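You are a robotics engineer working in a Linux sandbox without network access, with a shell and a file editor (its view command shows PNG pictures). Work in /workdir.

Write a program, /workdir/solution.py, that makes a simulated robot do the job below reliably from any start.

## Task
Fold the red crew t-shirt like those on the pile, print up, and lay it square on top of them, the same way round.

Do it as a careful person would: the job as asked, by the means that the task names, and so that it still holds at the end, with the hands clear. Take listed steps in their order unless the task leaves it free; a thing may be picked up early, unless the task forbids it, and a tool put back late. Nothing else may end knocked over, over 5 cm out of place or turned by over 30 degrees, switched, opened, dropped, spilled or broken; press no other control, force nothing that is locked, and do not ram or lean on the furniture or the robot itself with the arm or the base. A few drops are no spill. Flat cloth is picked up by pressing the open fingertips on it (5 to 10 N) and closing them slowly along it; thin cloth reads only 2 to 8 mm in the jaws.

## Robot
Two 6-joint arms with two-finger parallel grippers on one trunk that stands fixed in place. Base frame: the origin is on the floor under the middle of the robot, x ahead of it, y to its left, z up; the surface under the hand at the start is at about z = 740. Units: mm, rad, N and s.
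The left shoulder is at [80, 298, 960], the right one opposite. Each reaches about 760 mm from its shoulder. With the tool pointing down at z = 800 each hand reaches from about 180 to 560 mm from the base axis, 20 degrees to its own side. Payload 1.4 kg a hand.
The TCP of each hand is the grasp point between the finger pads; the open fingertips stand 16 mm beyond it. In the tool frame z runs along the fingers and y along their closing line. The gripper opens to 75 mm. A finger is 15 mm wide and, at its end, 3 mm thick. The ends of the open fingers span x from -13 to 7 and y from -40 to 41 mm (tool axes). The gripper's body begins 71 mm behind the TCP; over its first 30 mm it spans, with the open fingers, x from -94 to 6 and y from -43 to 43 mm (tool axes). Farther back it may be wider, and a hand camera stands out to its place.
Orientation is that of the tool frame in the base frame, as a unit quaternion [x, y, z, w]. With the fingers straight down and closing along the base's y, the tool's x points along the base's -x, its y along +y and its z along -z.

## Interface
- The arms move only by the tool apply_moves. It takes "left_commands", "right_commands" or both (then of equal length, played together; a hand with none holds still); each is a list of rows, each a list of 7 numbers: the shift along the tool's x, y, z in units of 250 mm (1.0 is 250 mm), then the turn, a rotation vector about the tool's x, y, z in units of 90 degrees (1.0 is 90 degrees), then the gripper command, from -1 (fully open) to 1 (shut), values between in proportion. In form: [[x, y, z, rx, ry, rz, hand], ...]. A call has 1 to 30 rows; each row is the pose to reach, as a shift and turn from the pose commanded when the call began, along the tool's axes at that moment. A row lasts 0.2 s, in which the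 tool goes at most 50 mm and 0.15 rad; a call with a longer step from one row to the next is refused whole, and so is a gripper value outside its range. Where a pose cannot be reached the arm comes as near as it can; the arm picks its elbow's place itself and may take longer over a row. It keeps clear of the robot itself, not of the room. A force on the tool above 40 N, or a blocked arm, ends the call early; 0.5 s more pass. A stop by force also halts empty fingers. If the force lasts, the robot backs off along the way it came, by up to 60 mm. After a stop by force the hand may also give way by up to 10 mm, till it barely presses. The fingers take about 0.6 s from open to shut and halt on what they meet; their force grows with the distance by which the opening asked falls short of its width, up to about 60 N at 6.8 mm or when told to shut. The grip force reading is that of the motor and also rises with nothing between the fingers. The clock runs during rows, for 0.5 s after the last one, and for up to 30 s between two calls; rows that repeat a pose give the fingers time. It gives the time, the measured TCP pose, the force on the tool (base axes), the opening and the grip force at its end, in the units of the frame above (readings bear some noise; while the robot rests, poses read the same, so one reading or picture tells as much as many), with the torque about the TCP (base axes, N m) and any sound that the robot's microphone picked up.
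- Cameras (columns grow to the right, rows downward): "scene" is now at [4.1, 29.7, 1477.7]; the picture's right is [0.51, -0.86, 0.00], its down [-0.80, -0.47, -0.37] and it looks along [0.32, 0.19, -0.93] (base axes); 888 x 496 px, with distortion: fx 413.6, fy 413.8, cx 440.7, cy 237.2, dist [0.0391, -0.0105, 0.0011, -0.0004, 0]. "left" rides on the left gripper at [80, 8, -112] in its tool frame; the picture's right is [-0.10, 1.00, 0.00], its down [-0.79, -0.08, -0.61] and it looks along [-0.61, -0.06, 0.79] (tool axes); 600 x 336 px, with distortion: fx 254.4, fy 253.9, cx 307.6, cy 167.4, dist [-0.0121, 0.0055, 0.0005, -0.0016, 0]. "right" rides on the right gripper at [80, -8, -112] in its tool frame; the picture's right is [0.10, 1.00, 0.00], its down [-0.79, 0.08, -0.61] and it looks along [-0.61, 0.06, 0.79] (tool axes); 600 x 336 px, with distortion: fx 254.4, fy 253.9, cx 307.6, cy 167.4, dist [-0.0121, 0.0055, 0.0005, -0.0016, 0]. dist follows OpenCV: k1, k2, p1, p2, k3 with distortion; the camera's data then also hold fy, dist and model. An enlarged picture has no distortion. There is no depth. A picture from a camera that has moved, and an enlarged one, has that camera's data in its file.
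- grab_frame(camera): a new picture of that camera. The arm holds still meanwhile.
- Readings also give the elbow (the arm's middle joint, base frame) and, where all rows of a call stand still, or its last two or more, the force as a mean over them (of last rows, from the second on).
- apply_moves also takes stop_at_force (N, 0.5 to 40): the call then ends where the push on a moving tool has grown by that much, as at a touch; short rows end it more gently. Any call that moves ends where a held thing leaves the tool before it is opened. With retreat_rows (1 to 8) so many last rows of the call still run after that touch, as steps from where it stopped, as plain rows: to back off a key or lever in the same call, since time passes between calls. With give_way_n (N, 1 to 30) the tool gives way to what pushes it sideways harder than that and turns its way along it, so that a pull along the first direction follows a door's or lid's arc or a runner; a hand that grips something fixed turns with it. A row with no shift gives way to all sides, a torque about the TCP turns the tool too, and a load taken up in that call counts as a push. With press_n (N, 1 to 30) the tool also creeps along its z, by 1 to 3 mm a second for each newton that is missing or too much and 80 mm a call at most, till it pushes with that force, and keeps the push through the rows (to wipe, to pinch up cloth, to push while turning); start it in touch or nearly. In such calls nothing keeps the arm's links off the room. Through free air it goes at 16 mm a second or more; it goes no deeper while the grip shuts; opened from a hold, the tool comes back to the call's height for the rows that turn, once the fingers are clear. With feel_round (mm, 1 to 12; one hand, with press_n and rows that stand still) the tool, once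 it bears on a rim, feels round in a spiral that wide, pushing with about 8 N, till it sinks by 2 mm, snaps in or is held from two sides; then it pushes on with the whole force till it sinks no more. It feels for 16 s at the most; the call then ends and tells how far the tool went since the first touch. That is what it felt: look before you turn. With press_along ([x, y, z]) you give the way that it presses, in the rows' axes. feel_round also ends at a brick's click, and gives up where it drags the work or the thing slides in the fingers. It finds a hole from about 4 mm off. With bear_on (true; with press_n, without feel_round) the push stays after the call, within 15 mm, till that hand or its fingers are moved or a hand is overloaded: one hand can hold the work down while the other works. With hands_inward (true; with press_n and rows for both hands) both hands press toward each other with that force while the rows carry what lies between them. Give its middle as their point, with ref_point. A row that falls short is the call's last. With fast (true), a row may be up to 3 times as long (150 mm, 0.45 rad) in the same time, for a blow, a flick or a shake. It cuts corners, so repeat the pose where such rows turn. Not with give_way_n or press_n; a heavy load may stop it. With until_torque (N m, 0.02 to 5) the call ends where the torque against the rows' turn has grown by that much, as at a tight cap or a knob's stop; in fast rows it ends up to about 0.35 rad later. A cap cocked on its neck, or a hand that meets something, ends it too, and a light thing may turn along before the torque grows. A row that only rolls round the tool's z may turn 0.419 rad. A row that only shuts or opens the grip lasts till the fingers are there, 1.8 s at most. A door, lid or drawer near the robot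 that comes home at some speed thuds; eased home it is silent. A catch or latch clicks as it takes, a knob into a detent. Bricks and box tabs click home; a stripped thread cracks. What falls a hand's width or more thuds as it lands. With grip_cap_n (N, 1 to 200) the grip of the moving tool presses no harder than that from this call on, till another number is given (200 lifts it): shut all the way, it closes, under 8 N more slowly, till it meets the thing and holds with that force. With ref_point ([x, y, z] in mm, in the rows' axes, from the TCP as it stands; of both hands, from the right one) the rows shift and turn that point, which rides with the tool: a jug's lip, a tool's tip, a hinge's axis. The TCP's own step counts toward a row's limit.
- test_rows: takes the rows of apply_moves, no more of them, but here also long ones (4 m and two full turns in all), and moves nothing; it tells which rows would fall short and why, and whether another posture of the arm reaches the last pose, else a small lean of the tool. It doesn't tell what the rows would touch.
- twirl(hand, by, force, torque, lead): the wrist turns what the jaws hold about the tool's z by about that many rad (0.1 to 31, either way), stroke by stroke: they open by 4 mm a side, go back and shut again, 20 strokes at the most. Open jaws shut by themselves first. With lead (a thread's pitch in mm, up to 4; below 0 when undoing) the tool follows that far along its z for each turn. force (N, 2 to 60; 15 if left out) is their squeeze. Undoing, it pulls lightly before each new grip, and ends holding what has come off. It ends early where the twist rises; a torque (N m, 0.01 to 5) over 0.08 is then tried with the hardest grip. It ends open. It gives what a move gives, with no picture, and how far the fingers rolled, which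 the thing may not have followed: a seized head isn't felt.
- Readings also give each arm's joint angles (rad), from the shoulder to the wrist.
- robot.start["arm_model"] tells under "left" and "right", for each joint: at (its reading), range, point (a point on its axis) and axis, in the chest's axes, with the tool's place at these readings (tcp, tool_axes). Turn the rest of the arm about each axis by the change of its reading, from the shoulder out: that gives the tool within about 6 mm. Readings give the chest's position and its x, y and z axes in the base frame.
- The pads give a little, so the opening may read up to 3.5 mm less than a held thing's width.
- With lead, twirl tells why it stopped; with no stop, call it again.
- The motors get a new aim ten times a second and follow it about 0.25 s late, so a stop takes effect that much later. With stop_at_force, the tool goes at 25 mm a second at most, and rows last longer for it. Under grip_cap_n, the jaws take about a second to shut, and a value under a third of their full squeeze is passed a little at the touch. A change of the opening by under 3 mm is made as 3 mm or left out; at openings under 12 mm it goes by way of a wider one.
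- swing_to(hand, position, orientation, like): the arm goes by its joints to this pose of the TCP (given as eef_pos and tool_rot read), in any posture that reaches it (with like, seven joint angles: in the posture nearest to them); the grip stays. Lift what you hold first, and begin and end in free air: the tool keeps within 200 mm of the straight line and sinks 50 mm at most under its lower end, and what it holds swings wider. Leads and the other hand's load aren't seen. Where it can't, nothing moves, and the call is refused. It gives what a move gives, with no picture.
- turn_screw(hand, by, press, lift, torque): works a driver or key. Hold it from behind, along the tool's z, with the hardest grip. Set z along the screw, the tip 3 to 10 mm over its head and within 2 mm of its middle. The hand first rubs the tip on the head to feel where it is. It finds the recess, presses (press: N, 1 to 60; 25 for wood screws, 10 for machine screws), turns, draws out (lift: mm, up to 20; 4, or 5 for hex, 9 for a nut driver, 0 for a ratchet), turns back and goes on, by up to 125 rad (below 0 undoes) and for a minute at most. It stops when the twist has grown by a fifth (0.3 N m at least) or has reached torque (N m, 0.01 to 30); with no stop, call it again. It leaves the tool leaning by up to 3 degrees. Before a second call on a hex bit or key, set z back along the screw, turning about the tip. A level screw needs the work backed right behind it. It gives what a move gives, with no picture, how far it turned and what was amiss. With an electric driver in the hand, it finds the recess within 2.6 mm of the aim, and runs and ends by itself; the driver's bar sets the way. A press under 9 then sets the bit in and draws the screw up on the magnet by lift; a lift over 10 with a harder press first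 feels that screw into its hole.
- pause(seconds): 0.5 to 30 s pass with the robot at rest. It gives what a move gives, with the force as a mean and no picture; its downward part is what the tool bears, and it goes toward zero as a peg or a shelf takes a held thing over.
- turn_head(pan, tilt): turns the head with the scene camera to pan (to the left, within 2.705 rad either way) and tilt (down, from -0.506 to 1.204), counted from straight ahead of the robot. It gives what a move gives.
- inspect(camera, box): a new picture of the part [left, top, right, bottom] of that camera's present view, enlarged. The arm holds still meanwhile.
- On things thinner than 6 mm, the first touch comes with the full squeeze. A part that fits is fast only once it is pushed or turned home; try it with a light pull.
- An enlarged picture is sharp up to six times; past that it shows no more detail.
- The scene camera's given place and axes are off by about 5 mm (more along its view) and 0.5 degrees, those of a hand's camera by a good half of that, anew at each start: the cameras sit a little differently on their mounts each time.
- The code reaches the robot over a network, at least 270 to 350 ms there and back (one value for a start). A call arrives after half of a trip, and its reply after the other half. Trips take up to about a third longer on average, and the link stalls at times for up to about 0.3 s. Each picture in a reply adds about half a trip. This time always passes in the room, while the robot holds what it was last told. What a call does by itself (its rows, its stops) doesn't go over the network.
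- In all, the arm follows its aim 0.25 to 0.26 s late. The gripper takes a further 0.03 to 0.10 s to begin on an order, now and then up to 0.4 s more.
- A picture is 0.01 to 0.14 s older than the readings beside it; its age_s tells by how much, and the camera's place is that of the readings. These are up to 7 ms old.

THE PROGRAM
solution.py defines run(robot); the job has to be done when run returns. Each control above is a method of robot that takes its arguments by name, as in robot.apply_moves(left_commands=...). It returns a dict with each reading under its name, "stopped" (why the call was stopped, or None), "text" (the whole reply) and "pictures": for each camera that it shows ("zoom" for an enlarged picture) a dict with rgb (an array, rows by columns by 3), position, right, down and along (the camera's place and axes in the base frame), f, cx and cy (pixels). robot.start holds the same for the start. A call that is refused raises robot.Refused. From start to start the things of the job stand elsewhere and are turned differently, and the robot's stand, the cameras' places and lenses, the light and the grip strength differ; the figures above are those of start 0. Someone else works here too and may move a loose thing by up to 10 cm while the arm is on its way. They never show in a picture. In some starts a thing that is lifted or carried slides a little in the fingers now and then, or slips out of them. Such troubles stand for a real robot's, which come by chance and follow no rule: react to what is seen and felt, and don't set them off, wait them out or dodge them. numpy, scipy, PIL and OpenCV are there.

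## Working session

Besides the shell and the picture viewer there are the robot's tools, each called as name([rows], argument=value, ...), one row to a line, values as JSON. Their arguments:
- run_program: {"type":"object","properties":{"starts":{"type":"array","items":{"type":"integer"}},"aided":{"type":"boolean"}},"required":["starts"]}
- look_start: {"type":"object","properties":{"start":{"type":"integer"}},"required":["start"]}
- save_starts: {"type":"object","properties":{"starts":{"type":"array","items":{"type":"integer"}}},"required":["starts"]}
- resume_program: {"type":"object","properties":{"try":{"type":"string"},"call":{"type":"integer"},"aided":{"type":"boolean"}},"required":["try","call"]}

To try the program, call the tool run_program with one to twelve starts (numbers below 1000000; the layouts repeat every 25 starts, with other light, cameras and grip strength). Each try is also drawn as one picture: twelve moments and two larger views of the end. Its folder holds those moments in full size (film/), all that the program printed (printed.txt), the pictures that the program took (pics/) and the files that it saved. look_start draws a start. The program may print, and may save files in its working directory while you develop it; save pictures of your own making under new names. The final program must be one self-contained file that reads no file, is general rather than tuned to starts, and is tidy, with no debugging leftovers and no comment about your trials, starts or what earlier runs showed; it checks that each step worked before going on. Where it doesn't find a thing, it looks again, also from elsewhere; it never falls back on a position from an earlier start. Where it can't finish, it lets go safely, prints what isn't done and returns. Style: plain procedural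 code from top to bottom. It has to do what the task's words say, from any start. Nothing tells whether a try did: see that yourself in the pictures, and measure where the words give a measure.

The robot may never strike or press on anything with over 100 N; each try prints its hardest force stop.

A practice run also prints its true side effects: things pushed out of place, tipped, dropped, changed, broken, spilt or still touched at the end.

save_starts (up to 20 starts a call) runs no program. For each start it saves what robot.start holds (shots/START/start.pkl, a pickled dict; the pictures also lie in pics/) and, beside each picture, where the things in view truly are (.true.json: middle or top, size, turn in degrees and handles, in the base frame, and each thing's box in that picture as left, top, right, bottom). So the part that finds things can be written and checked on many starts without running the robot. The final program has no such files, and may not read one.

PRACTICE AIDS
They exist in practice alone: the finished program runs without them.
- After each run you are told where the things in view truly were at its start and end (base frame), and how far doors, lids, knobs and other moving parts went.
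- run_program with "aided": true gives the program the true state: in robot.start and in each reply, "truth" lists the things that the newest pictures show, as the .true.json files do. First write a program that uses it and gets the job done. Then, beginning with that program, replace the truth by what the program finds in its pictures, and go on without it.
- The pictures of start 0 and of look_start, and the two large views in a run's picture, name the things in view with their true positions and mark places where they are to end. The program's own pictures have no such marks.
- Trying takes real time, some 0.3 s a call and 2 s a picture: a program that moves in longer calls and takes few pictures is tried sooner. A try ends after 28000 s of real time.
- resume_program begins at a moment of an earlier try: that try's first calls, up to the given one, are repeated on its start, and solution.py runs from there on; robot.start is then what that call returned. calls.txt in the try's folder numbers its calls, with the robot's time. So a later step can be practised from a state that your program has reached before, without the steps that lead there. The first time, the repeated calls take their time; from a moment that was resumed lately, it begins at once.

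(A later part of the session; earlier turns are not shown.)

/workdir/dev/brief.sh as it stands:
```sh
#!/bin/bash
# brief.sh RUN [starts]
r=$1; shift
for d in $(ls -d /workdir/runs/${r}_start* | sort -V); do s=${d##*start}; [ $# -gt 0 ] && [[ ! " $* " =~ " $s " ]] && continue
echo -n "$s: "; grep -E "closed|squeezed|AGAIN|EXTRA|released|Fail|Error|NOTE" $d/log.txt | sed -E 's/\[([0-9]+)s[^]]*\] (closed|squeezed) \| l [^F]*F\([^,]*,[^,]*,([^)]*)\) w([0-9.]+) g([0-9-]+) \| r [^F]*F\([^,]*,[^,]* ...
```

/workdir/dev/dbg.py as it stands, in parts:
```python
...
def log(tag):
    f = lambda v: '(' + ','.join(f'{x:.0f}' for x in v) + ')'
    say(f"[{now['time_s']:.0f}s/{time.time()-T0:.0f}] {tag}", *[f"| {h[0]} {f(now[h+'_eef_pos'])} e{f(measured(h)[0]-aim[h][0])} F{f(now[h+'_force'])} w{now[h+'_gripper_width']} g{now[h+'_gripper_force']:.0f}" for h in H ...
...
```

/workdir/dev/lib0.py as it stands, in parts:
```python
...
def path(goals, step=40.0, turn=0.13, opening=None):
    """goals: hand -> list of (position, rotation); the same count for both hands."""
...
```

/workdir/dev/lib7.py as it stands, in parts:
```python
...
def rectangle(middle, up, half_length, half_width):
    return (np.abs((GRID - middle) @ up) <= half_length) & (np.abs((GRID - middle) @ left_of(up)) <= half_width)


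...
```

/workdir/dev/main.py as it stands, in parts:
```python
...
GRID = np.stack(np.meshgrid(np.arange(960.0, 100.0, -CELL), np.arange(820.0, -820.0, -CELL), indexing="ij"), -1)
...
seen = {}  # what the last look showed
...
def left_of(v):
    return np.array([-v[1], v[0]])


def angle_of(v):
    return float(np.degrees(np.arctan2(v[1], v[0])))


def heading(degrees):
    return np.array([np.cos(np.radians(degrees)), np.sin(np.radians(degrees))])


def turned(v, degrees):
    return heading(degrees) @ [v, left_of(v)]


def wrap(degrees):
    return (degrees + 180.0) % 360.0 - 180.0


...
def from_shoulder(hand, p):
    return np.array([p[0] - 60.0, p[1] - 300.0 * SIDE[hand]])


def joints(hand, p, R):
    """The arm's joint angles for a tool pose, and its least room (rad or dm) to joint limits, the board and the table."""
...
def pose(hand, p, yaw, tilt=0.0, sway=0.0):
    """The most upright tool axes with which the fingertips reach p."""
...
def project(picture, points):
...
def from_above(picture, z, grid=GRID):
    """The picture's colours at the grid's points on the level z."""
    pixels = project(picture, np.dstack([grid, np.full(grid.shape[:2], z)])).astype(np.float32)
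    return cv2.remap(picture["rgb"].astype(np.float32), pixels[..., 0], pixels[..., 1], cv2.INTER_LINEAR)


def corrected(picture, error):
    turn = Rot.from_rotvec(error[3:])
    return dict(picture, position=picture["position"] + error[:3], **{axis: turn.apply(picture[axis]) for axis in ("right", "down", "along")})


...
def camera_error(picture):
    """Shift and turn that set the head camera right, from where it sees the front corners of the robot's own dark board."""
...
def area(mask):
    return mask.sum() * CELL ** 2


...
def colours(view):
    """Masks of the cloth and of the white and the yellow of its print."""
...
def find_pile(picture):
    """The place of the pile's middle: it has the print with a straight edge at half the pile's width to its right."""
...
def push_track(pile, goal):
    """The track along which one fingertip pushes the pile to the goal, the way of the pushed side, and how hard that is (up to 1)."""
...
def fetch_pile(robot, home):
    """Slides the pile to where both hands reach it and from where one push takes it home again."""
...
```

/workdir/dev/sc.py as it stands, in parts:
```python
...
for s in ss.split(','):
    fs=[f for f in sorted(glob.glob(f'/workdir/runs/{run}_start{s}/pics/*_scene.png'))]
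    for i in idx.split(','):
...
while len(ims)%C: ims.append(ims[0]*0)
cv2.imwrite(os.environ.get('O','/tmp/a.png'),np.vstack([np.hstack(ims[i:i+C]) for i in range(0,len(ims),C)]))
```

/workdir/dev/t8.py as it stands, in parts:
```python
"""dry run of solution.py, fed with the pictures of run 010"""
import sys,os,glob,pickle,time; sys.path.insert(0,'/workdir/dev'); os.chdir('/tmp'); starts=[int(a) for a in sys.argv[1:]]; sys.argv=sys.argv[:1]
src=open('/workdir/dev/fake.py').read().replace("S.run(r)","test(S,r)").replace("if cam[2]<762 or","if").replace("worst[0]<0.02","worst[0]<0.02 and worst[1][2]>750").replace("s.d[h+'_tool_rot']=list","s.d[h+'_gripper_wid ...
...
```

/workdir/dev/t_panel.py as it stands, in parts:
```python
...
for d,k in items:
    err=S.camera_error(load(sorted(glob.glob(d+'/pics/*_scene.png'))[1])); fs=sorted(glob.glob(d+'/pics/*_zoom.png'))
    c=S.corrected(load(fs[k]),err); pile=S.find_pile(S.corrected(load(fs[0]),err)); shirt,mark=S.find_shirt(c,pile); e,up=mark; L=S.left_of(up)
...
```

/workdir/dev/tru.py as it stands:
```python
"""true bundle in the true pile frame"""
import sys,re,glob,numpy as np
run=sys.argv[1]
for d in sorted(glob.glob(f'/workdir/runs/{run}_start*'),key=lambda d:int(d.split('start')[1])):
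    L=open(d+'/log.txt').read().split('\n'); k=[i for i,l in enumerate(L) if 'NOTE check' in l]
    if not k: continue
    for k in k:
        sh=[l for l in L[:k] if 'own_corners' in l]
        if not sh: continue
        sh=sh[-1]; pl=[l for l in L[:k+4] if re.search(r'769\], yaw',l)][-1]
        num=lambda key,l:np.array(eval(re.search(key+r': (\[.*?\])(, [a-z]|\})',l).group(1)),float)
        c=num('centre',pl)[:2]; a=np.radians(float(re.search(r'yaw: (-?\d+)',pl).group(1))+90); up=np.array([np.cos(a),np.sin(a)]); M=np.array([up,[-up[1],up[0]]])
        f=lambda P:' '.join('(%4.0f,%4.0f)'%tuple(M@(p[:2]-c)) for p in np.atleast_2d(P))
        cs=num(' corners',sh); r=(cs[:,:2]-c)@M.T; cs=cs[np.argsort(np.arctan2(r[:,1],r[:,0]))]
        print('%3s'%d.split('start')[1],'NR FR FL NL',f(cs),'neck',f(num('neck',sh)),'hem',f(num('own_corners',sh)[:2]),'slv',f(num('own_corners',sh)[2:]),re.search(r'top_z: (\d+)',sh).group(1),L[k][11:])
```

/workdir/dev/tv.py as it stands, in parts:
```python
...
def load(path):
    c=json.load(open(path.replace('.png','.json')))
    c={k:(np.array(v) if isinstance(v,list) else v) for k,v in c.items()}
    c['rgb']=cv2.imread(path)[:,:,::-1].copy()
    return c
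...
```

```bash
cd /workdir; bash dev/brief.sh 015; python3 dev/tru.py 015; cat > dev/fin.py <<'EOF'
"""final bundle in the pile's own frame, from the first picture taken after it was laid"""
import sys,glob,re,os,cv2,numpy as np,types
sys.path.insert(0,'/workdir/dev')
from tv import load
S=types.ModuleType('S'); exec(open('/workdir/dev/main.py').read(),S.__dict__); S.say=lambda *a:None
run=sys.argv[1]
ss=sys.argv[2].split(',') if len(sys.argv)>2 else sorted((d.split('start')[1] for d in glob.glob(f'/workdir/runs/{run}_start*')),key=lambda s:int(s.split('_')[0]))
res=float(os.environ.get('R',1.3)); C=int(os.environ.get('C',4)); ims=[]
for s in ss:
    d=f'/workdir/runs/{run}_start{s}'; err=S.camera_error(load(sorted(glob.glob(d+'/pics/*_scene.png'))[1]))
    fs=sorted(glob.glob(d+'/pics/*_zoom.png')); cs=[S.corrected(load(f),err) for f in fs]
    left=[S.area(S.colours(S.from_above(c,744))[0]&(S.GRID[...,1]>90)) for c in cs]
    k=max(i for i,a in enumerate(left) if a>8000)+1
    if k>=len(cs): print(s,'not laid'); continue
    c0,up=S.find_pile(cs[k-2]); c=cs[min(k+int(os.environ.get('K',0)),len(cs)-1)]
    A,L=np.meshgrid(np.arange(240,-240,-res),np.arange(220,-220,-res),indexing='ij')
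    P=np.dstack([c0+A[...,None]*up+L[...,None]*S.left_of(up),A*0+790]); uv=S.project(c,P).astype(np.float32)
    im=cv2.remap(c['rgb'],uv[...,0],uv[...,1],cv2.INTER_CUBIC)[:,:,::-1]; r=im[...,2].astype(float); mk=r>1.5*im[...,1]+6
    im=np.clip(im*(190/np.percentile(r[mk],80)),0,255).astype(np.uint8).copy(); o=im.copy()
    px=lambda a,l:(int((220-l)/res),int((240-a)/res))
    for g,col in ((0,(255,255,0)),(25,(0,160,0)),(-25,(0,255,0))): cv2.rectangle(o,px(186+g,143+g),px(-186-g,-143-g),col,1)
    im=cv2.addWeighted(im,.55,o,.45,0); cv2.putText(im,s,(4,18),0,.6,(255,0,0),2); ims.append(im)
while len(ims)%C: ims.append(ims[0]*0)
cv2.imwrite('/tmp/a.png',np.vstack([np.hstack(ims[i:i+C]) for i in range(0,len(ims),C)]))
EOF
python3 dev/fin.py 015
```

```text
0: NOTE spread True @18 3.1(8N,g60) 6.5(8N,g45) | NOTE halve @48 2.1(8N,g56) 1.8(8N,g60) | NOTE slid [-6. 12.] 1 @98 3.1(8N,g60) 3.6(9N,g60) @107 3.1(-1N,g60) 6.2(9N,g41) | NOTE check [15. -7.] -3 [ 197. -201.  146. -151.] NOTE slid [  6. -11.] -1 
5: NOTE spread True @16 3.5(6N,g56) 7.5(6N,g41) | NOTE halve @48 3.2(8N,g47) 3.0(8N,g56) |    EXTRA stopped in row 13 (right hand): the force on the tool passed its limit at 40 N (the readings are from after the stop); the commanded pose is  NOTE slid [ -75. -143.] 50 NOTE slid [-15.  26.] 2 @112 6.0(8N,g51) 2.0(8N,g56) @120 6.0(-0N,g51) 4.2(10N,g56) | NOTE check [-2. 10.] 0 [ 187. -204.  142. -148.]    EXTRA stopped in row 28 (right hand): the force on the tool passed its limit at 40 N (the readings are from after the stop); the commanded pose is  NOTE slid [7. 7.] -10 
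6: NOTE spread True @15 4.0(5N,g50) 7.2(6N,g41) | NOTE halve @48 4.4(7N,g7) 3.2(10N,g50) | NOTE slid [-21.  25.] 3 @100 4.0(9N,g50) 4.0(10N,g20) @108 3.6(-0N,g50) 4.8(10N,g31) | NOTE check [  7. -13.] 1 [ 192. -200.  138. -150.] NOTE slid [13. -5.] -3 
7: NOTE spread True @17 4.5(6N,g59) 7.3(8N,g40) | NOTE halve @47 2.8(8N,g53) 0.0(7N,g46) @56 2.5(-0N,g54) 2.8(11N,g59) | NOTE slid [-3.  5.] 8 @107 6.2(10N,g45) 4.2(9N,g53) | NOTE check [ 0. -2.] -2 [ 186. -195.  140. -143.]    EXTRA stopped in row 24 (right hand): the force on the tool passed its limit at 40 N (the readings are from after the stop); the commanded pose is  NOTE slid [-3. 77.] -10 NOTE slid [-17.  -2.] 1 
11: NOTE spread True @17 3.9(9N,g59) 7.0(7N,g44) | NOTE halve @46 2.5(9N,g59) 3.1(9N,g58) | NOTE slid [-0. 16.] 1 @94 5.1(9N,g49) 3.9(8N,g56) | NOTE check [-4.  4.] -1 [ 182. -209.  142. -146.] NOTE slid [  1. -14.] -1 
12: NOTE spread True @19 4.7(7N,g14) 7.5(6N,g44) | NOTE halve @52 4.9(8N,g7) 3.9(9N,g11) | NOTE slid [ 3. -2.] 7 @100 4.2(8N,g50) 4.2(10N,g50) | NOTE check [ 7. -2.] -2 [ 196. -197.  147. -141.] NOTE slid [-3. -4.] -1 
13: NOTE spread True @18 4.1(9N,g59) 5.9(8N,g52) | NOTE halve @49 3.4(9N,g55) 3.4(8N,g46) | NOTE slid [-7. 14.] 2 @99 5.0(8N,g58) 4.1(10N,g52) | NOTE check [-6.  5.] 5 [ 181. -202.  140. -145.] NOTE slid [ 2. -1.] -8 
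14: NOTE spread True @18 4.0(6N,g49) 4.6(7N,g52) | NOTE halve @52 3.1(8N,g52) 0.0(7N,g20) @60 3.1(-1N,g52) 1.6(7N,g52) | NOTE slid [-16.  19.] -2 @109 3.9(9N,g42) 4.5(8N,g48) | NOTE check [-19.  23.] 12 [ 173. -200.  137. -144.] NOTE slid [  9. -11.] -10 
15: NOTE spread True @18 2.9(6N,g58) 7.6(9N,g46) | NOTE halve @48 2.2(6N,g58) 2.2(8N,g58) | NOTE slid [-12.  15.] 0 @98 2.9(10N,g58) 4.7(8N,g45) | NOTE check [-3. -3.] 0 [ 202. -202.  141. -144.] NOTE slid [  9. -15.] -3 
16: NOTE spread True @18 2.9(5N,g54) 5.8(9N,g44) | NOTE halve @49 2.2(12N,g54) 2.9(8N,g54) | NOTE slid [-8. 25.] 2 @99 5.8(10N,g50) 4.7(7N,g46) | NOTE check [-13.   7.] 6 [ 176. -212.  137. -149.] NOTE slid [  1. -17.] -6 
17: NOTE spread True @16 3.4(9N,g59) 8.2(7N,g43) | NOTE halve @46 2.4(10N,g51) 3.1(9N,g55) | NOTE slid [11. -7.] 3 @96 4.3(10N,g59) 1.6(9N,g58) @105 4.3(-1N,g59) 3.3(8N,g59)    EXTRA None {'right hand out of reach, approached as far as the arm can': 'row 2 (row 2: the arm would meet the other arm; short by 11.0 mm and 0.01    EXTRA None {'right hand out of reach, approached as far as the arm can': 'row 1 (row 1: the arm would meet the other arm; short by 8.0 mm and 0.017 @114 4.3(-0N,g59) 5.0(8N,g55) | NOTE check [ 19. -42.] 2 [ 194. -196.  138. -169.] NOTE slid [-12.  -6.] -2 
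18: NOTE spread True @17 3.4(5N,g60) 6.8(8N,g47) | NOTE halve @52 3.4(9N,g52) 1.9(9N,g60) | NOTE slid [ 11. -10.] 1 @104 4.2(9N,g54) 3.4(6N,g54) @114 4.2(1N,g53) 4.9(10N,g60)    EXTRA None {'left hand out of reach, approached as far as the arm can': 'row 1 (row 1: the arm is stretched; short by 0.0 mm and 0.087 rad)'} | NOTE check [ 19. -17.] -3 [ 202. -197.  144. -156.]    EXTRA stopped in row 23 (right hand): the force on the tool passed its limit at 40 N (the readings are from after the stop); the commanded pose is  NOTE slid [-15. 116.] -21 NOTE slid [ -4. -11.] -1 
  0 NR FR FL NL (-188,-116) ( 151,-145) ( 163, 142) (-160, 135) neck ( 177, -15) hem ( 140,  47) (  99, -40) slv (  46,  27) (  62, -49) 812 [15. -7.] -3 [ 197. -201.  146. -151.]
  5 NR FR FL NL (-193,-117) ( 149,-113) ( 145, 132) (-199, 133) neck ( 157,   9) hem (  73,  19) (  70,  -4) slv (  29,  72) (   8, -81) 819 [-2. 10.] 0 [ 187. -204.  142. -148.]
  6 NR FR FL NL (-192,-119) ( 150,-136) ( 150, 124) (-180, 117) neck ( 165, -19) hem (  90,  11) (  94, -45) slv (  47,  39) (  37, -76) 816 [  7. -13.] 1 [ 192. -200.  138. -150.]
  7 NR FR FL NL (-181,-116) ( 138,-128) ( 138, 134) (-182, 120) neck ( 160,  -0) hem (  67,  14) (  69,  -9) slv (  29,  64) (  21, -70) 825 [ 0. -2.] -2 [ 186. -195.  140. -143.]
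 11 NR FR FL NL (-181,-117) ( 134,-125) ( 134, 138) (-213, 117) neck ( 155,  10) hem (  32, -11) (  85, -48) slv (  31,  67) (  16, -67) 820 [-4.  4.] -1 [ 182. -209.  142. -146.]
 12 NR FR FL NL (-179, -97) ( 143,-127) ( 141, 141) (-173, 134) neck ( 166,  -2) hem (  76,   3) (  93, -27) slv (  51,  56) (  27, -57) 823 [ 7. -2.] -2 [ 196. -197.  147. -141.]
 13 NR FR FL NL (-178,-122) ( 138,-126) ( 142, 134) (-202, 119) neck ( 157,  12) hem (  75,   7) ( 121, -59) slv (  36,  59) (   8, -78) 816 [-6.  5.] 5 [ 181. -202.  140. -145.]
 14 NR FR FL NL (-150,-118) ( 158,-113) ( 154, 120) (-187, 108) neck ( 141,  42) hem (  68, -84) ( 141, -79) slv (  29,  66) ( -20,-111) 824 [-19.  23.] 12 [ 173. -200.  137. -144.]
 15 NR FR FL NL (-192, -95) ( 123,-141) ( 157, 123) (-170, 127) neck ( 169,  -5) hem ( 117,  -3) ( 120, -45) slv (  50,  67) (  26, -63) 819 [-3. -3.] 0 [ 202. -202.  141. -144.]
 16 NR FR FL NL (-183,-142) ( 134,-122) ( 135, 123) (-213, 112) neck ( 149,  16) hem (  53, -29) (  87, -50) slv (  22,  46) ( -15,-107) 817 [-13.   7.] 6 [ 176. -212.  137. -149.]
 17 NR FR FL NL (-179,-145) ( 162,-140) ( 134, 121) (-195,  87) neck ( 167, -28) hem (  78,   7) (  84, -66) slv (  10,  26) (  38, -63) 821 [ 19. -42.] 2 [ 194. -196.  138. -169.]
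 18 NR FR FL NL (-181,-103) ( 153,-147) ( 154, 135) (-164, 124) neck ( 172, -16) hem ( 117,  44) (  73, -93) slv (  66,  31) (  68, -37) 816 [ 19. -17.] -3 [ 202. -197.  144. -156.]
```

View /tmp/a.png

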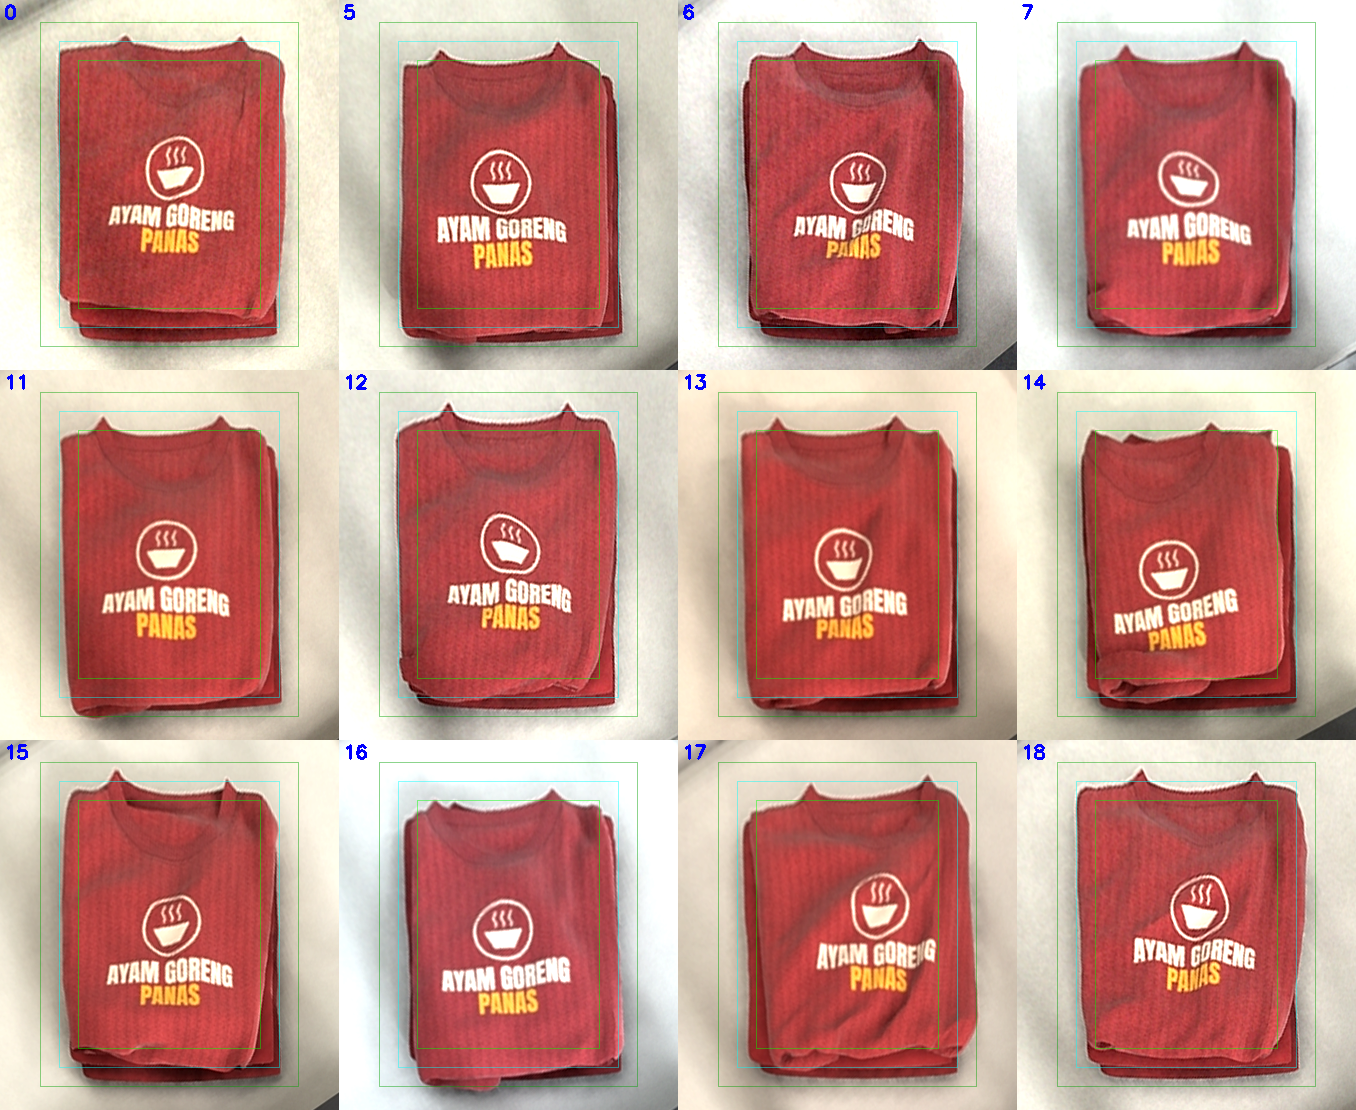

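```bash
cd /workdir; cat > dev/hem.py <<'EOF'
import sys,re,glob,numpy as np
num=lambda key,l:np.array(eval(re.search(key+r': (\[.*?\])(, [a-z]|\})',l).group(1)),float)
for run in sys.argv[1:]:
  for d in sorted(glob.glob(f'/workdir/runs/{run}_start*'),key=lambda d:int(d.split('start')[1])):
    L=open(d+'/log.txt').read().split('\n'); k=[i for i,l in enumerate(L) if 'TARGET' in l]
    if not k: continue
    k=k[0]; sh=[l for l in L[:k] if 'own_corners' in l][-1]; r=[l for l in L[:k] if l.startswith('rumple')][-1]; ln=[l for l in L[:k] if l.startswith('lengths')][-1]
    m=re.match(r'rumple \[\s*(\S+)\s+(\S+)\s*\] (\S+)',r); c=np.array([float(m[1]),float(m[2])]); a=np.radians(float(m[3])); up=np.array([np.cos(a),np.sin(a)]); M=np.array([up,[-up[1],up[0]]])
    f=lambda P:' '.join('(%4.0f,%4.0f)'%tuple(M@(p[:2]-c)) for p in np.atleast_2d(P))
    w=[re.findall(r' w([\d.]+)',l) for l in L[k:] if 'raised' in l]
    h=[i for i,l in enumerate(L) if 'hanging' in l and i>k]
    hz=''
    if h:
        t=[l for l in L[h[0]:] if 'own_corners' in l][0]; hz=num('own_corners',t)[:2,2]
    print(run,'%3s'%d.split('start')[1],c.round(),m[3],ln[8:31],'hem',f(num('own_corners',sh)[:2]),'neck',f(num('neck',sh)),'hangz',hz,w)
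EOF
python3 dev/hem.py 012 015
```

```text
012   1 [431. 210.] -7 [164.0, 163.0, 163.0] u hem ( 135, 234) ( 135,-190) neck ( 172,   1) hangz [ 932. 1232.] [['2.4', '5.3']]
012   2 [427. 215.] -6 [163.0, 165.0, 165.0] u hem ( 135, 234) ( 121,-216) neck ( 175,   2) hangz [ 934. 1193.] [['4.6', '5.8']]
012   3 [442. 221.] -6 [172.0, 172.0, 173.0] u hem ( 100, 239) (  89,-193) neck ( 175,  -0) hangz [ 910. 1204.] [['4.2', '7.3']]
012   4 [448. 219.] -6 [176.0, 180.0, 181.0] u hem ( 122, 225) (  77,-165) neck ( 175,  -4) hangz [ 941. 1194.] [['3.4', '4.3']]
012   5 [439. 220.] -4 [166.0, 164.0, 160.0] u hem ( 136, 226) ( 137,-259) neck ( 171,   1) hangz [ 905. 1157.] [['2.8', '6.0']]
012   6 [446. 209.] -7 [176.0, 179.0, 177.0] u hem ( 112, 233) (  87,-158) neck ( 171, -10) hangz [ 943. 1252.] [['3.2', '3.6'], ['3.2', '7.2']]
012   8 [444. 218.] -5 [175.0, 177.0, 173.0] u hem ( 120, 231) ( 123,-252) neck ( 176, -13) hangz [ 934. 1168.] [['3.6', '4.8']]
012   9 [440. 215.] -5 [174.0, 175.0, 169.0] u hem ( 122, 219) (  55,-199) neck ( 179,  -9) hangz [ 947. 1149.] [['4.6', '4.0']]
012  10 [441. 218.] -5 [168.0, 167.0, 172.0] u hem ( 123, 234) ( 104,-215) neck ( 171,  -1) hangz [ 917. 1177.] [['3.7', '4.1']]
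012  11 [440. 219.] -6 [169.0, 169.0, 168.0] u hem ( 135, 213) ( 122,-201) neck ( 177,  -6) hangz [ 927. 1188.] [['2.7', '3.6'], ['2.7', '21.4']]
012  14 [432. 212.] -7 [144.0, 154.0, 165.0] u hem ( 109, 277) ( 116,-153) neck ( 171,  -1) hangz [ 840. 1228.] [['3.9', '7.5']]
012  19 [440. 219.] -5 [169.0, 170.0, 170.0] u hem ( 121, 233) ( 112,-242) neck ( 172,  -8) hangz [ 940. 1194.] [['4.7', '5.2']]
015   0 [445. 226.] -7 [181.0, 179.0, 173.0] u hem (  90, 227) (  83,-217) neck ( 178,  -7) hangz [ 943. 1170.] [['3.1', '3.6'], ['3.1', '5.7']]
015   5 [447. 221.] -8 [178.0, 179.0, 176.0] u hem (  93, 219) (  78,-228) neck ( 172,  -3) hangz [ 926. 1143.] [['6.0', '2.0'], ['6.0', '4.0']]
015   6 [442. 213.] -10 [186.0, 180.0, 178.0] u hem (  95, 195) (  69,-192) neck ( 174,  -4) hangz [ 935. 1170.] [['3.6', '3.6'], ['3.6', '4.8']]
015   7 [433. 217.] -9 [175.0, 172.0, 165.0] u hem ( 128, 218) (  89,-229) neck ( 176,  -6) hangz [ 936. 1151.] [['6.2', '3.9']]
015  11 [438. 221.] -9 [174.0, 180.0, 179.0] u hem (  80, 251) ( 134,-236) neck ( 174,  -3) hangz [ 909. 1189.] [['4.9', '3.9']]
015  12 [433. 208.] -13 [174.0, 178.0, 173.0] u hem ( 123, 208) (  74,-231) neck ( 172,  -2) hangz [ 948. 1188.] [['4.2', '4.2']]
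015  13 [440. 221.] -9 [169.0, 174.0, 179.0] u hem (  84, 239) ( 128,-222) neck ( 172,  -2) hangz [ 906. 1191.] [['5.0', '4.1']]
015  14 [429. 215.] -11 [147.0, 160.0, 172.0] u hem (  86, 217) ( 176,-176) neck ( 173,  -3) hangz [ 829. 1223.] [['3.8', '4.5']]
015  15 [451. 216.] -10 [180.0, 181.0, 177.0] u hem ( 113, 235) ( 100,-212) neck ( 171, -10) hangz [ 933. 1181.] [['2.9', '4.3']]
015  16 [441. 222.] -9 [174.0, 176.0, 174.0] u hem (  90, 225) ( 107,-222) neck ( 173,  -2) hangz [ 897. 1175.] [['5.4', '4.7']]
015  17 [433. 223.] -9 [175.0, 180.0, 184.0] u hem (  63, 226) (  87,-226) neck ( 174,  -7) hangz [ 908. 1173.] [['4.3', '1.8'], ['4.3', '3.3'], ['4.3', '5.0']]
015  18 [447. 217.] -10 [193.0, 189.0, 181.0] u hem ( 110, 205) (  53,-169) neck ( 173,   0) hangz [ 958. 1234.] [['4.2', '3.4'], ['4.2', '4.9']]
```

```bash
cd /workdir; python3 -c "
import cv2,numpy as np
a=[np.hstack([cv2.imread(f'shots/{s}/pics/000_{h}.png') for h in ('left','right')]) for s in (0,14,17)]
cv2.imwrite('/tmp/a.png',np.vstack(a))"; cat dev/tv.py; cat shots/14/pics/000_right.json
```

```text
import json, numpy as np, cv2, sys
def load(path):
    c=json.load(open(path.replace('.png','.json')))
    c={k:(np.array(v) if isinstance(v,list) else v) for k,v in c.items()}
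    c['rgb']=cv2.imread(path)[:,:,::-1].copy()
    return c
def project(c,P):
    d=np.asarray(P,float)-c['position']
    z=d@c['along']; x=d@c['right']/z; y=d@c['down']/z
    if 'dist' in c:
        k1,k2,p1,p2,k3=c['dist']; r2=x*x+y*y; g=1+k1*r2+k2*r2**2+k3*r2**3
        x,y=x*g+2*p1*x*y+p2*(r2+2*x*x),y*g+p1*(r2+2*y*y)+2*p2*x*y
    return np.stack([c['cx']+c['f']*x,c['cy']+c.get('fy',c['f'])*y],-1)
def top(c,z=742,x0=50,x1=1000,y0=-800,y1=900,res=1.25,grid=True,gain=1.0):
    xs=np.arange(x1,x0,-res); ys=np.arange(y1,y0,-res)
    X,Y=np.meshgrid(xs,ys,indexing='ij')
    uv=project(c,np.stack([X,Y,np.full_like(X,z,dtype=float)],-1)).astype(np.float32)
    im=cv2.remap(c['rgb'],uv[...,0],uv[...,1],cv2.INTER_CUBIC)[:,:,::-1].copy()
    im=np.clip(im*gain,0,255).astype(np.uint8)
    if grid:
        o=im.copy()
        for x in range(int(np.ceil(x0/100))*100,int(x1),100):
            r=int((x1-x)/res); cv2.line(o,(0,r),(im.shape[1],r),(255,255,0),1); cv2.putText(im,str(x),(2,r-2),0,.4,(0,255,255),1);cv2.putText(o,str(x),(2,r-2),0,.4,(0,255,255),1)
        for y in range(int(np.ceil(y0/100))*100,int(y1),100):
            r=int((y1-y)/res); cv2.line(o,(r,0),(r,im.shape[0]),(255,255,0),1); cv2.putText(im,str(y),(r+2,12),0,.4,(0,255,255),1);cv2.putText(o,str(y),(r+2,12),0,.4,(0,255,255),1)
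        im=cv2.addWeighted(im,.75,o,.25,0)
    return im
{"position": [190.9, -38.7, 1077.0], "right": [-0.1002, 0.9949, 0.0102], "down": [0.7823, 0.0725, 0.6187], "along": [0.6148, 0.07, -0.7856], "f": 254.4, "cx": 307.6, "cy": 167.4, "fy": 253.9, "dist": [-0.0121, 0.0055, 0.0005, -0.0016, 0], "model": "radial", "age_s": 0.034}
```

View /tmp/a.png

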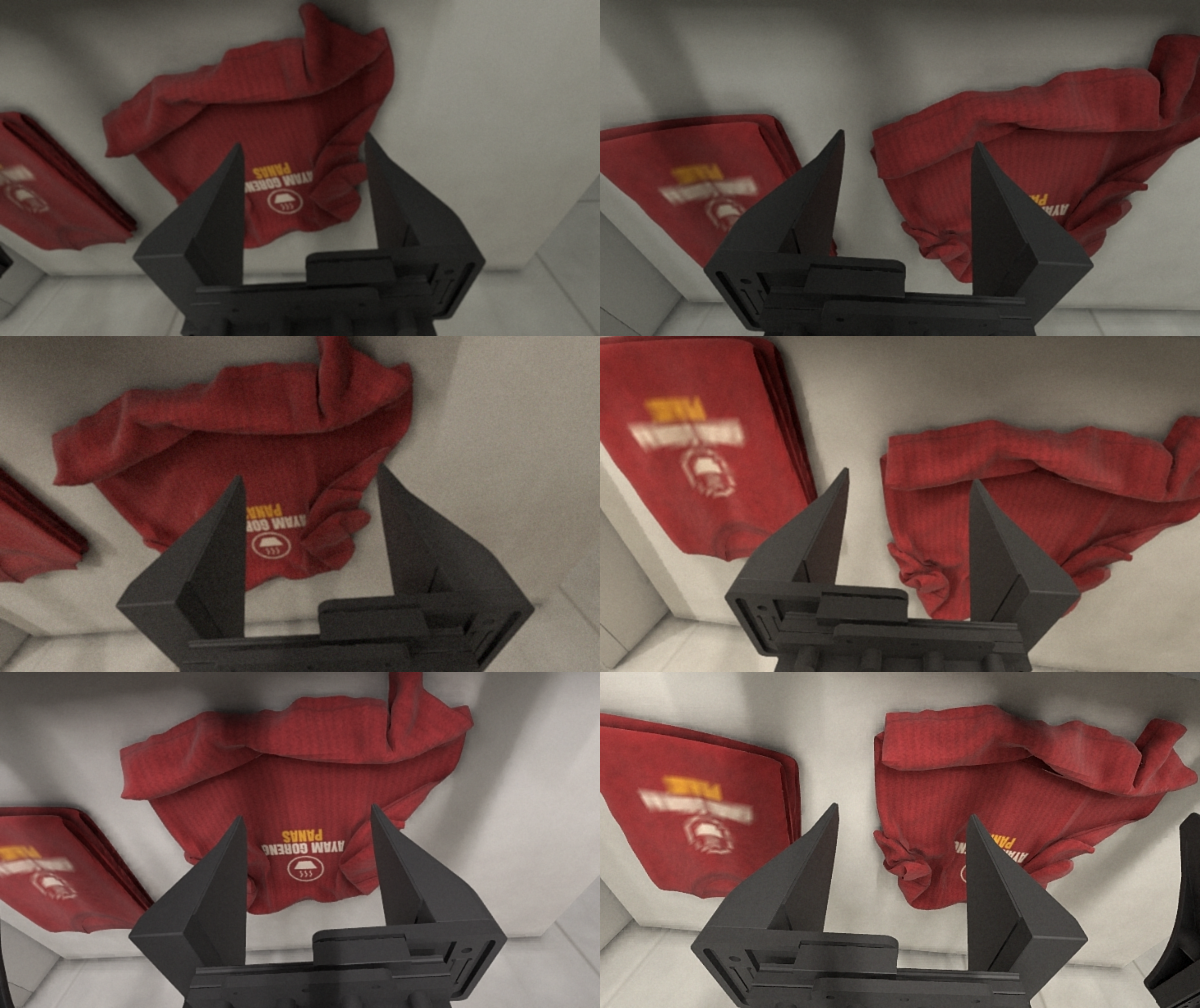

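```bash
cd /workdir; grep -h -B8 "EXTRA stopped" runs/015_start{5,7,18}/log.txt | grep -vE "truth" | cut -c1-400; cat > /tmp/p.py <<'EOF'
import sys,types,re,numpy as np
S=types.ModuleType('S'); exec(open('/workdir/dev/main.py').read(),S.__dict__); S.say=lambda *a:None
np.set_printoptions(precision=0,suppress=True,linewidth=200)
class Stop(Exception): pass
def show(pile,goal):
    track,way,strain=S.push_track(pile,goal); turn=S.wrap(S.angle_of(goal[1])-S.angle_of(pile[1]))
    if 35 < way < 135: yaws, slant = (0, 0), (0, 14)
    elif -60 < way <= 35: yaws, slant = (way + 90, way + 90), (0, -14)
    else: yaws, slant = (S.wrap(way + 180), S.wrap(way + 180) + 0.8 * turn), (-15, 0)
    print('  way',round(way),'turn',round(turn),'strain',round(strain,2))
    for (x,y),yaw in zip(track,np.linspace(*yaws,len(track))):
        p=np.array([max(x,222),y,739.]); R=S.pose('right',p,yaw,*slant); q,room=S.joints('right',p-R@S.TIP,R)
        print('    ',p,round(yaw),'z',R[:,2]*100,'q',np.degrees(q),round(room,2))
for s in sys.argv[2:]:
    L=open(f'/workdir/runs/{sys.argv[1]}_start{s}/log.txt').read(); m=re.findall(r'pile \(\(\[\s*(\S+)\s*,\s*(\S+)\s*\]\), (\S+)\)',L)
    P=[(np.array([float(a),float(b)]),S.heading(float(c))) for a,b,c in m]
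    S.seen['pile']=P[0]; print(s,'fetch',P[0][0]); S.slide_pile=lambda r,g:show(P[0],g); S.fetch_pile(None,P[0]); print(s,'return'); show(P[-1],P[0])
EOF
python3 /tmp/p.py 015 5 7 18
```

```text
lengths [177.0, 179.0, 177.0] unevenness 0.15
disturbed 0.0
   EXTRA stopped in row 13 (right hand): the force on the tool passed its limit at 40 N (the readings are from after the stop); the commanded pose is now the measured one {}
--
[173s/2588] patted | l (117,558,1000) e(-1,0,0) F(1,0,1) w29.5 g0 | r (119,-560,1000) e(0,0,0) F(1,-2,0) w55.0 g0
NOTE check [-2. 10.] 0 [ 187. -204.  142. -148.]
disturbed 0.0
   EXTRA stopped in row 28 (right hand): the force on the tool passed its limit at 40 N (the readings are from after the stop); the commanded pose is now the measured one {}
--
[160s/2637] patted | l (120,558,1001) e(-0,1,0) F(-1,-2,-0) w29.7 g0 | r (117,-558,1000) e(0,0,0) F(-0,5,-2) w54.6 g0
NOTE check [ 0. -2.] -2 [ 186. -195.  140. -143.]
disturbed 0.0
   EXTRA stopped in row 24 (right hand): the force on the tool passed its limit at 40 N (the readings are from after the stop); the commanded pose is now the measured one {}
--
[168s/2515] patted | l (103,566,993) e(-0,1,0) F(0,-0,-1) w30.0 g0 | r (116,-557,998) e(0,0,0) F(0,1,-1) w54.7 g0
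NOTE check [ 19. -17.] -3 [ 202. -197.  144. -156.]
disturbed 0.0
   EXTRA stopped in row 23 (right hand): the force on the tool passed its limit at 40 N (the readings are from after the stop); the commanded pose is now the measured one {}
5 fetch [ 425. -433.]
  way 102 turn -50 strain 0.76
     [ 349. -628.  739.] 0 z [  0.  24. -97.] q [-48.  69. 150.  72.   9. -49.] 0.21
     [ 344. -603.  739.] 0 z [  0.  24. -97.] q [-47.  62. 136.  65.  10. -48.] 0.4
     [ 323. -541.  739.] 0 z [  0.  24. -97.] q [-43.  50. 111.  52.  10. -44.] 0.64
     [ 310. -489.  739.] 0 z [  0.  24. -97.] q [-39.  42.  96.  43.  11. -40.] 0.74
     [ 306. -435.  739.] 0 z [  0.  24. -97.] q [-32.  36.  85.  37.  12. -33.] 0.37
     [ 312. -381.  739.] 0 z [  0.  24. -97.] q [-23.  33.  79.  32.  13. -24.] 0.43
     [ 327. -329.  739.] 0 z [  0.  24. -97.] q [-13.  32.  77.  29.  14. -14.] 0.58
     [ 303. -361.  739.] 0 z [  0.  24. -97.] q [-20.  30.  74.  29.  13. -21.] 0.34
5 return
  way -126 turn 48 strain 0.39
     [569. -93. 739.] 54 z [ 29.  -3. -96.] q [ 27.  73. 159.  52.  -9. -26.] 0.11
     [ 554. -114.  739.] 59 z [ 22.  -9. -97.] q [ 26.  73. 158.  56. -10. -32.] 0.12
     [ 496. -145.  739.] 65 z [ -1. -20. -98.] q [ 26.  73. 155.  69. -10. -37.] 0.15
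     [ 452. -176.  739.] 70 z [ -9. -24. -97.] q [ 26.  62. 133.  62. -10. -43.] 0.45
     [ 413. -214.  739.] 76 z [ -6. -25. -97.] q [ 24.  50. 108.  49. -12. -50.] 0.69
     [ 381. -258.  739.] 81 z [ -4. -26. -97.] q [ 21.  41.  90.  38. -13. -60.] 0.88
     [ 357. -307.  739.] 87 z [ -1. -26. -97.] q [ 15.  34.  76.  28. -14. -71.] 0.81
     [ 349. -268.  739.] 92 z [  1. -26. -97.] q [ 23.  33.  76.  28. -14. -69.] 0.85
7 fetch [ 470. -487.]
  way 84 turn -32 strain 0.53
     [ 444. -661.  739.] 0 z [ 22.   3. -97.] q [-44.  72. 157.  58.  10. -45.] 0.13
     [ 447. -635.  739.] 0 z [ 18.   9. -98.] q [-42.  73. 159.  62.  11. -42.] 0.11
     [ 427. -579.  739.] 0 z [  3.  22. -97.] q [-38.  74. 161.  74.  11. -39.] 0.09
     [ 415. -533.  739.] 0 z [  0.  24. -97.] q [-35.  64. 139.  64.  11. -36.] 0.38
     [ 407. -487.  739.] 0 z [  0.  24. -97.] q [-31.  56. 123.  55.  12. -31.] 0.57
     [ 405. -439.  739.] 0 z [  0.  24. -97.] q [-25.  51. 113.  49.  13. -26.] 0.68
     [ 408. -392.  739.] 0 z [  0.  24. -97.] q [-19.  47. 107.  45.  13. -20.] 0.75
     [ 383. -424.  739.] 0 z [  0.  24. -97.] q [-25.  46. 104.  44.  13. -25.] 0.76
7 return
  way -120 turn 24 strain 0.37
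     [ 546. -100.  739.] 60 z [ 22.  -8. -97.] q [ 28.  72. 156.  56. -10. -31.] 0.14
     [ 533. -123.  739.] 62 z [ 14. -13. -98.] q [ 27.  73. 157.  62. -10. -34.] 0.12
     [ 502. -173.  739.] 65 z [ -4. -22. -98.] q [ 23.  73. 156.  71. -10. -41.] 0.14
     [ 480. -214.  739.] 68 z [-10. -24. -97.] q [ 20.  66. 140.  65. -11. -47.] 0.38
     [ 461. -256.  739.] 71 z [ -9. -24. -97.] q [ 16.  57. 122.  55. -12. -53.] 0.58
     [ 445. -300.  739.] 74 z [ -7. -25. -97.] q [ 11.  51. 110.  47. -13. -61.] 0.71
     [ 434. -346.  739.] 76 z [ -6. -25. -97.] q [  6.  46. 101.  41. -14. -70.] 0.82
     [ 438. -306.  739.] 79 z [ -5. -25. -97.] q [ 11.  48. 104.  43. -14. -67.] 0.79
18 fetch [ 507. -506.]
  way 95 turn -43 strain 0.73
     [ 518. -680.  739.] 0 z [ 41. -10. -90.] q [-41.  75. 161.  44.  11. -41.] 0.08
     [ 516. -655.  739.] 0 z [ 37.  -5. -93.] q [-39.  74. 161.  48.  11. -40.] 0.09
     [ 476. -601.  739.] 0 z [ 19.  10. -98.] q [-37.  73. 159.  62.  11. -38.] 0.1
     [ 448. -553.  739.] 0 z [  3.  22. -97.] q [-35.  75. 161.  73.  12. -36.] 0.08
     [ 427. -502.  739.] 0 z [  0.  24. -97.] q [-31.  62. 135.  61.  12. -32.] 0.46
     [ 414. -449.  739.] 0 z [  0.  24. -97.] q [-26.  53. 118.  52.  13. -27.] 0.63
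     [ 409. -394.  739.] 0 z [  0.  24. -97.] q [-19.  48. 107.  45.  13. -20.] 0.75
     [ 384. -425.  739.] 0 z [  0.  24. -97.] q [-25.  46. 104.  45.  13. -26.] 0.76
18 return
  way -127 turn 42 strain 0.53
     [ 561. -103.  739.] 53 z [ 26.  -4. -96.] q [ 26.  72. 156.  52.  -9. -26.] 0.14
     [ 545. -124.  739.] 58 z [ 18. -10. -98.] q [ 26.  72. 156.  57. -10. -31.] 0.14
     [ 502. -175.  739.] 63 z [ -5. -21. -98.] q [ 23.  74. 158.  72. -10. -39.] 0.11
     [ 470. -220.  739.] 68 z [-10. -24. -97.] q [ 20.  63. 134.  62. -11. -47.] 0.45
     [ 445. -269.  739.] 72 z [ -8. -25. -97.] q [ 15.  53. 114.  50. -13. -56.] 0.66
     [ 427. -321.  739.] 77 z [ -6. -25. -97.] q [  9.  46. 100.  41. -14. -67.] 0.82
     [ 418. -376.  739.] 82 z [ -4. -26. -97.] q [  2.  42.  92.  34. -15. -80.] 0.66
     [ 414. -336.  739.] 87 z [ -2. -26. -97.] q [  8.  41.  90.  33. -15. -78.] 0.69
```

```bash
cd /workdir; cat > /tmp/q.py <<'EOF'
import sys,types,re,glob,numpy as np
S=types.ModuleType('S'); exec(open('/workdir/dev/main.py').read(),S.__dict__); S.say=lambda *a:None
np.set_printoptions(precision=2,suppress=True,linewidth=200)
cases=[]
for d in sorted(glob.glob('/workdir/runs/01[25]_start*')):
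    L=open(d+'/log.txt').read(); m=re.findall(r'pile \(\(\[\s*(\S+)\s*,\s*(\S+)\s*\]\), (\S+)\)',L)
    P=[(np.array([float(a),float(b)]),S.heading(float(c))) for a,b,c in m]; cases.append((P[-1],P[0]))
r=lambda t:np.linalg.norm(S.from_shoulder('right',t[0][1]))
a=np.array([(r(S.push_track(*c)),S.push_track(*c)[2]) for c in cases]); print('one',a.mean(0),a.max(0))
for st,sr in ((.6,.6),(.5,.6),(.45,.65),(.4,.6),(.35,.6),(.4,.7)):
  for bow in (0,.5,1):
    o=[]
    for p,h in cases:
        turn=S.wrap(S.angle_of(h[1])-S.angle_of(p[1]))
        mid=p[0]+S.turned(st*(h[0]-p[0]),-bow*(1-sr)*turn/2),S.turned(p[1],sr*turn)
        t1,t2=S.push_track(p,mid),S.push_track(mid,h); o.append((r(t1),t1[2],r(t2),t2[2],min(x for x,y in t1[0]+t2[0])))
    o=np.array(o); print(st,sr,bow,o.mean(0),o.max(0)[:4],o.min(0)[4].round())
EOF
python3 /tmp/q.py
```

```text
one [518.46   0.49] [551.88   0.65]
0.6 0.6 0 [507.56   0.54 428.73   0.68 408.34] [539.32   0.83 472.49   1.33] 350.0
0.6 0.6 0.5 [512.81   0.49 411.42   0.56 396.67] [545.5    0.67 453.66   1.  ] 332.0
0.6 0.6 1 [518.03   0.49 395.99   0.49 386.27] [551.49   0.65 439.88   0.69] 319.0
0.5 0.6 0 [501.02   0.61 448.68   0.65 412.13] [533.66   0.84 484.63   1.33] 364.0
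0.5 0.6 0.5 [506.1    0.56 435.98   0.57 410.41] [539.76   0.78 473.3    1.11] 351.0
0.5 0.6 1 [511.13   0.54 424.35   0.5  405.65] [545.68   0.72 465.47   0.89] 340.0
0.45 0.65 0 [494.65   0.68 460.2    0.66 401.5 ] [528.58   0.95 496.75   1.39] 343.0
0.45 0.65 0.5 [498.89   0.64 450.46   0.59 403.49] [533.79   0.9  488.52   1.22] 347.0
0.45 0.65 1 [503.09   0.62 441.35   0.53 405.13] [538.85   0.85 481.33   1.07] 351.0
0.4 0.6 0 [491.7    0.72 464.98   0.64 401.39] [525.54   1.   499.83   1.33] 342.0
0.4 0.6 0.5 [496.51   0.66 455.85   0.58 404.28] [531.51   0.94 492.11   1.18] 347.0
0.4 0.6 1 [501.25   0.64 447.36   0.52 405.75] [537.27   0.88 484.84   1.04] 353.0
0.35 0.6 0 [486.42   0.8  472.34   0.64 394.1 ] [520.02   1.12 506.51   1.33] 325.0
0.35 0.6 0.5 [490.37   0.74 464.73   0.58 396.22] [525.87   1.05 500.09   1.21] 330.0
0.35 0.6 1 [494.55   0.72 457.6    0.53 398.79] [531.51   0.99 493.99   1.09] 335.0
0.4 0.7 0 [487.67   0.78 470.55   0.68 386.5 ] [522.18   1.1  507.67   1.44] 315.0
0.4 0.7 0.5 [490.6    0.75 463.32   0.63 388.2 ] [526.49   1.05 501.6    1.33] 319.0
0.4 0.7 1 [493.6    0.73 456.43   0.58 389.78] [530.7    1.01 495.75   1.22] 322.0
```

```bash
cd /workdir; ls runs | tail -3; grep -n "TABLE - 1, yaw\|WAIST_FOLD = \|def return_pile" dev/main.py; cat dev/var.py; diff <(cat dev/main.py dev/dbg.py dev/var.py) solution.py && echo same
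```

```text
015_start5
015_start6
015_start7
29:WAIST_FOLD = 180.0
605:    points = [(max(x, 222), y, TABLE - 1, yaw) for (x, y), yaw in zip(track, np.linspace(*yaws, len(track)))]
642:def return_pile(robot, home):

def variant(robot):
    P.clear(); P.update(gyr=1)
same
```

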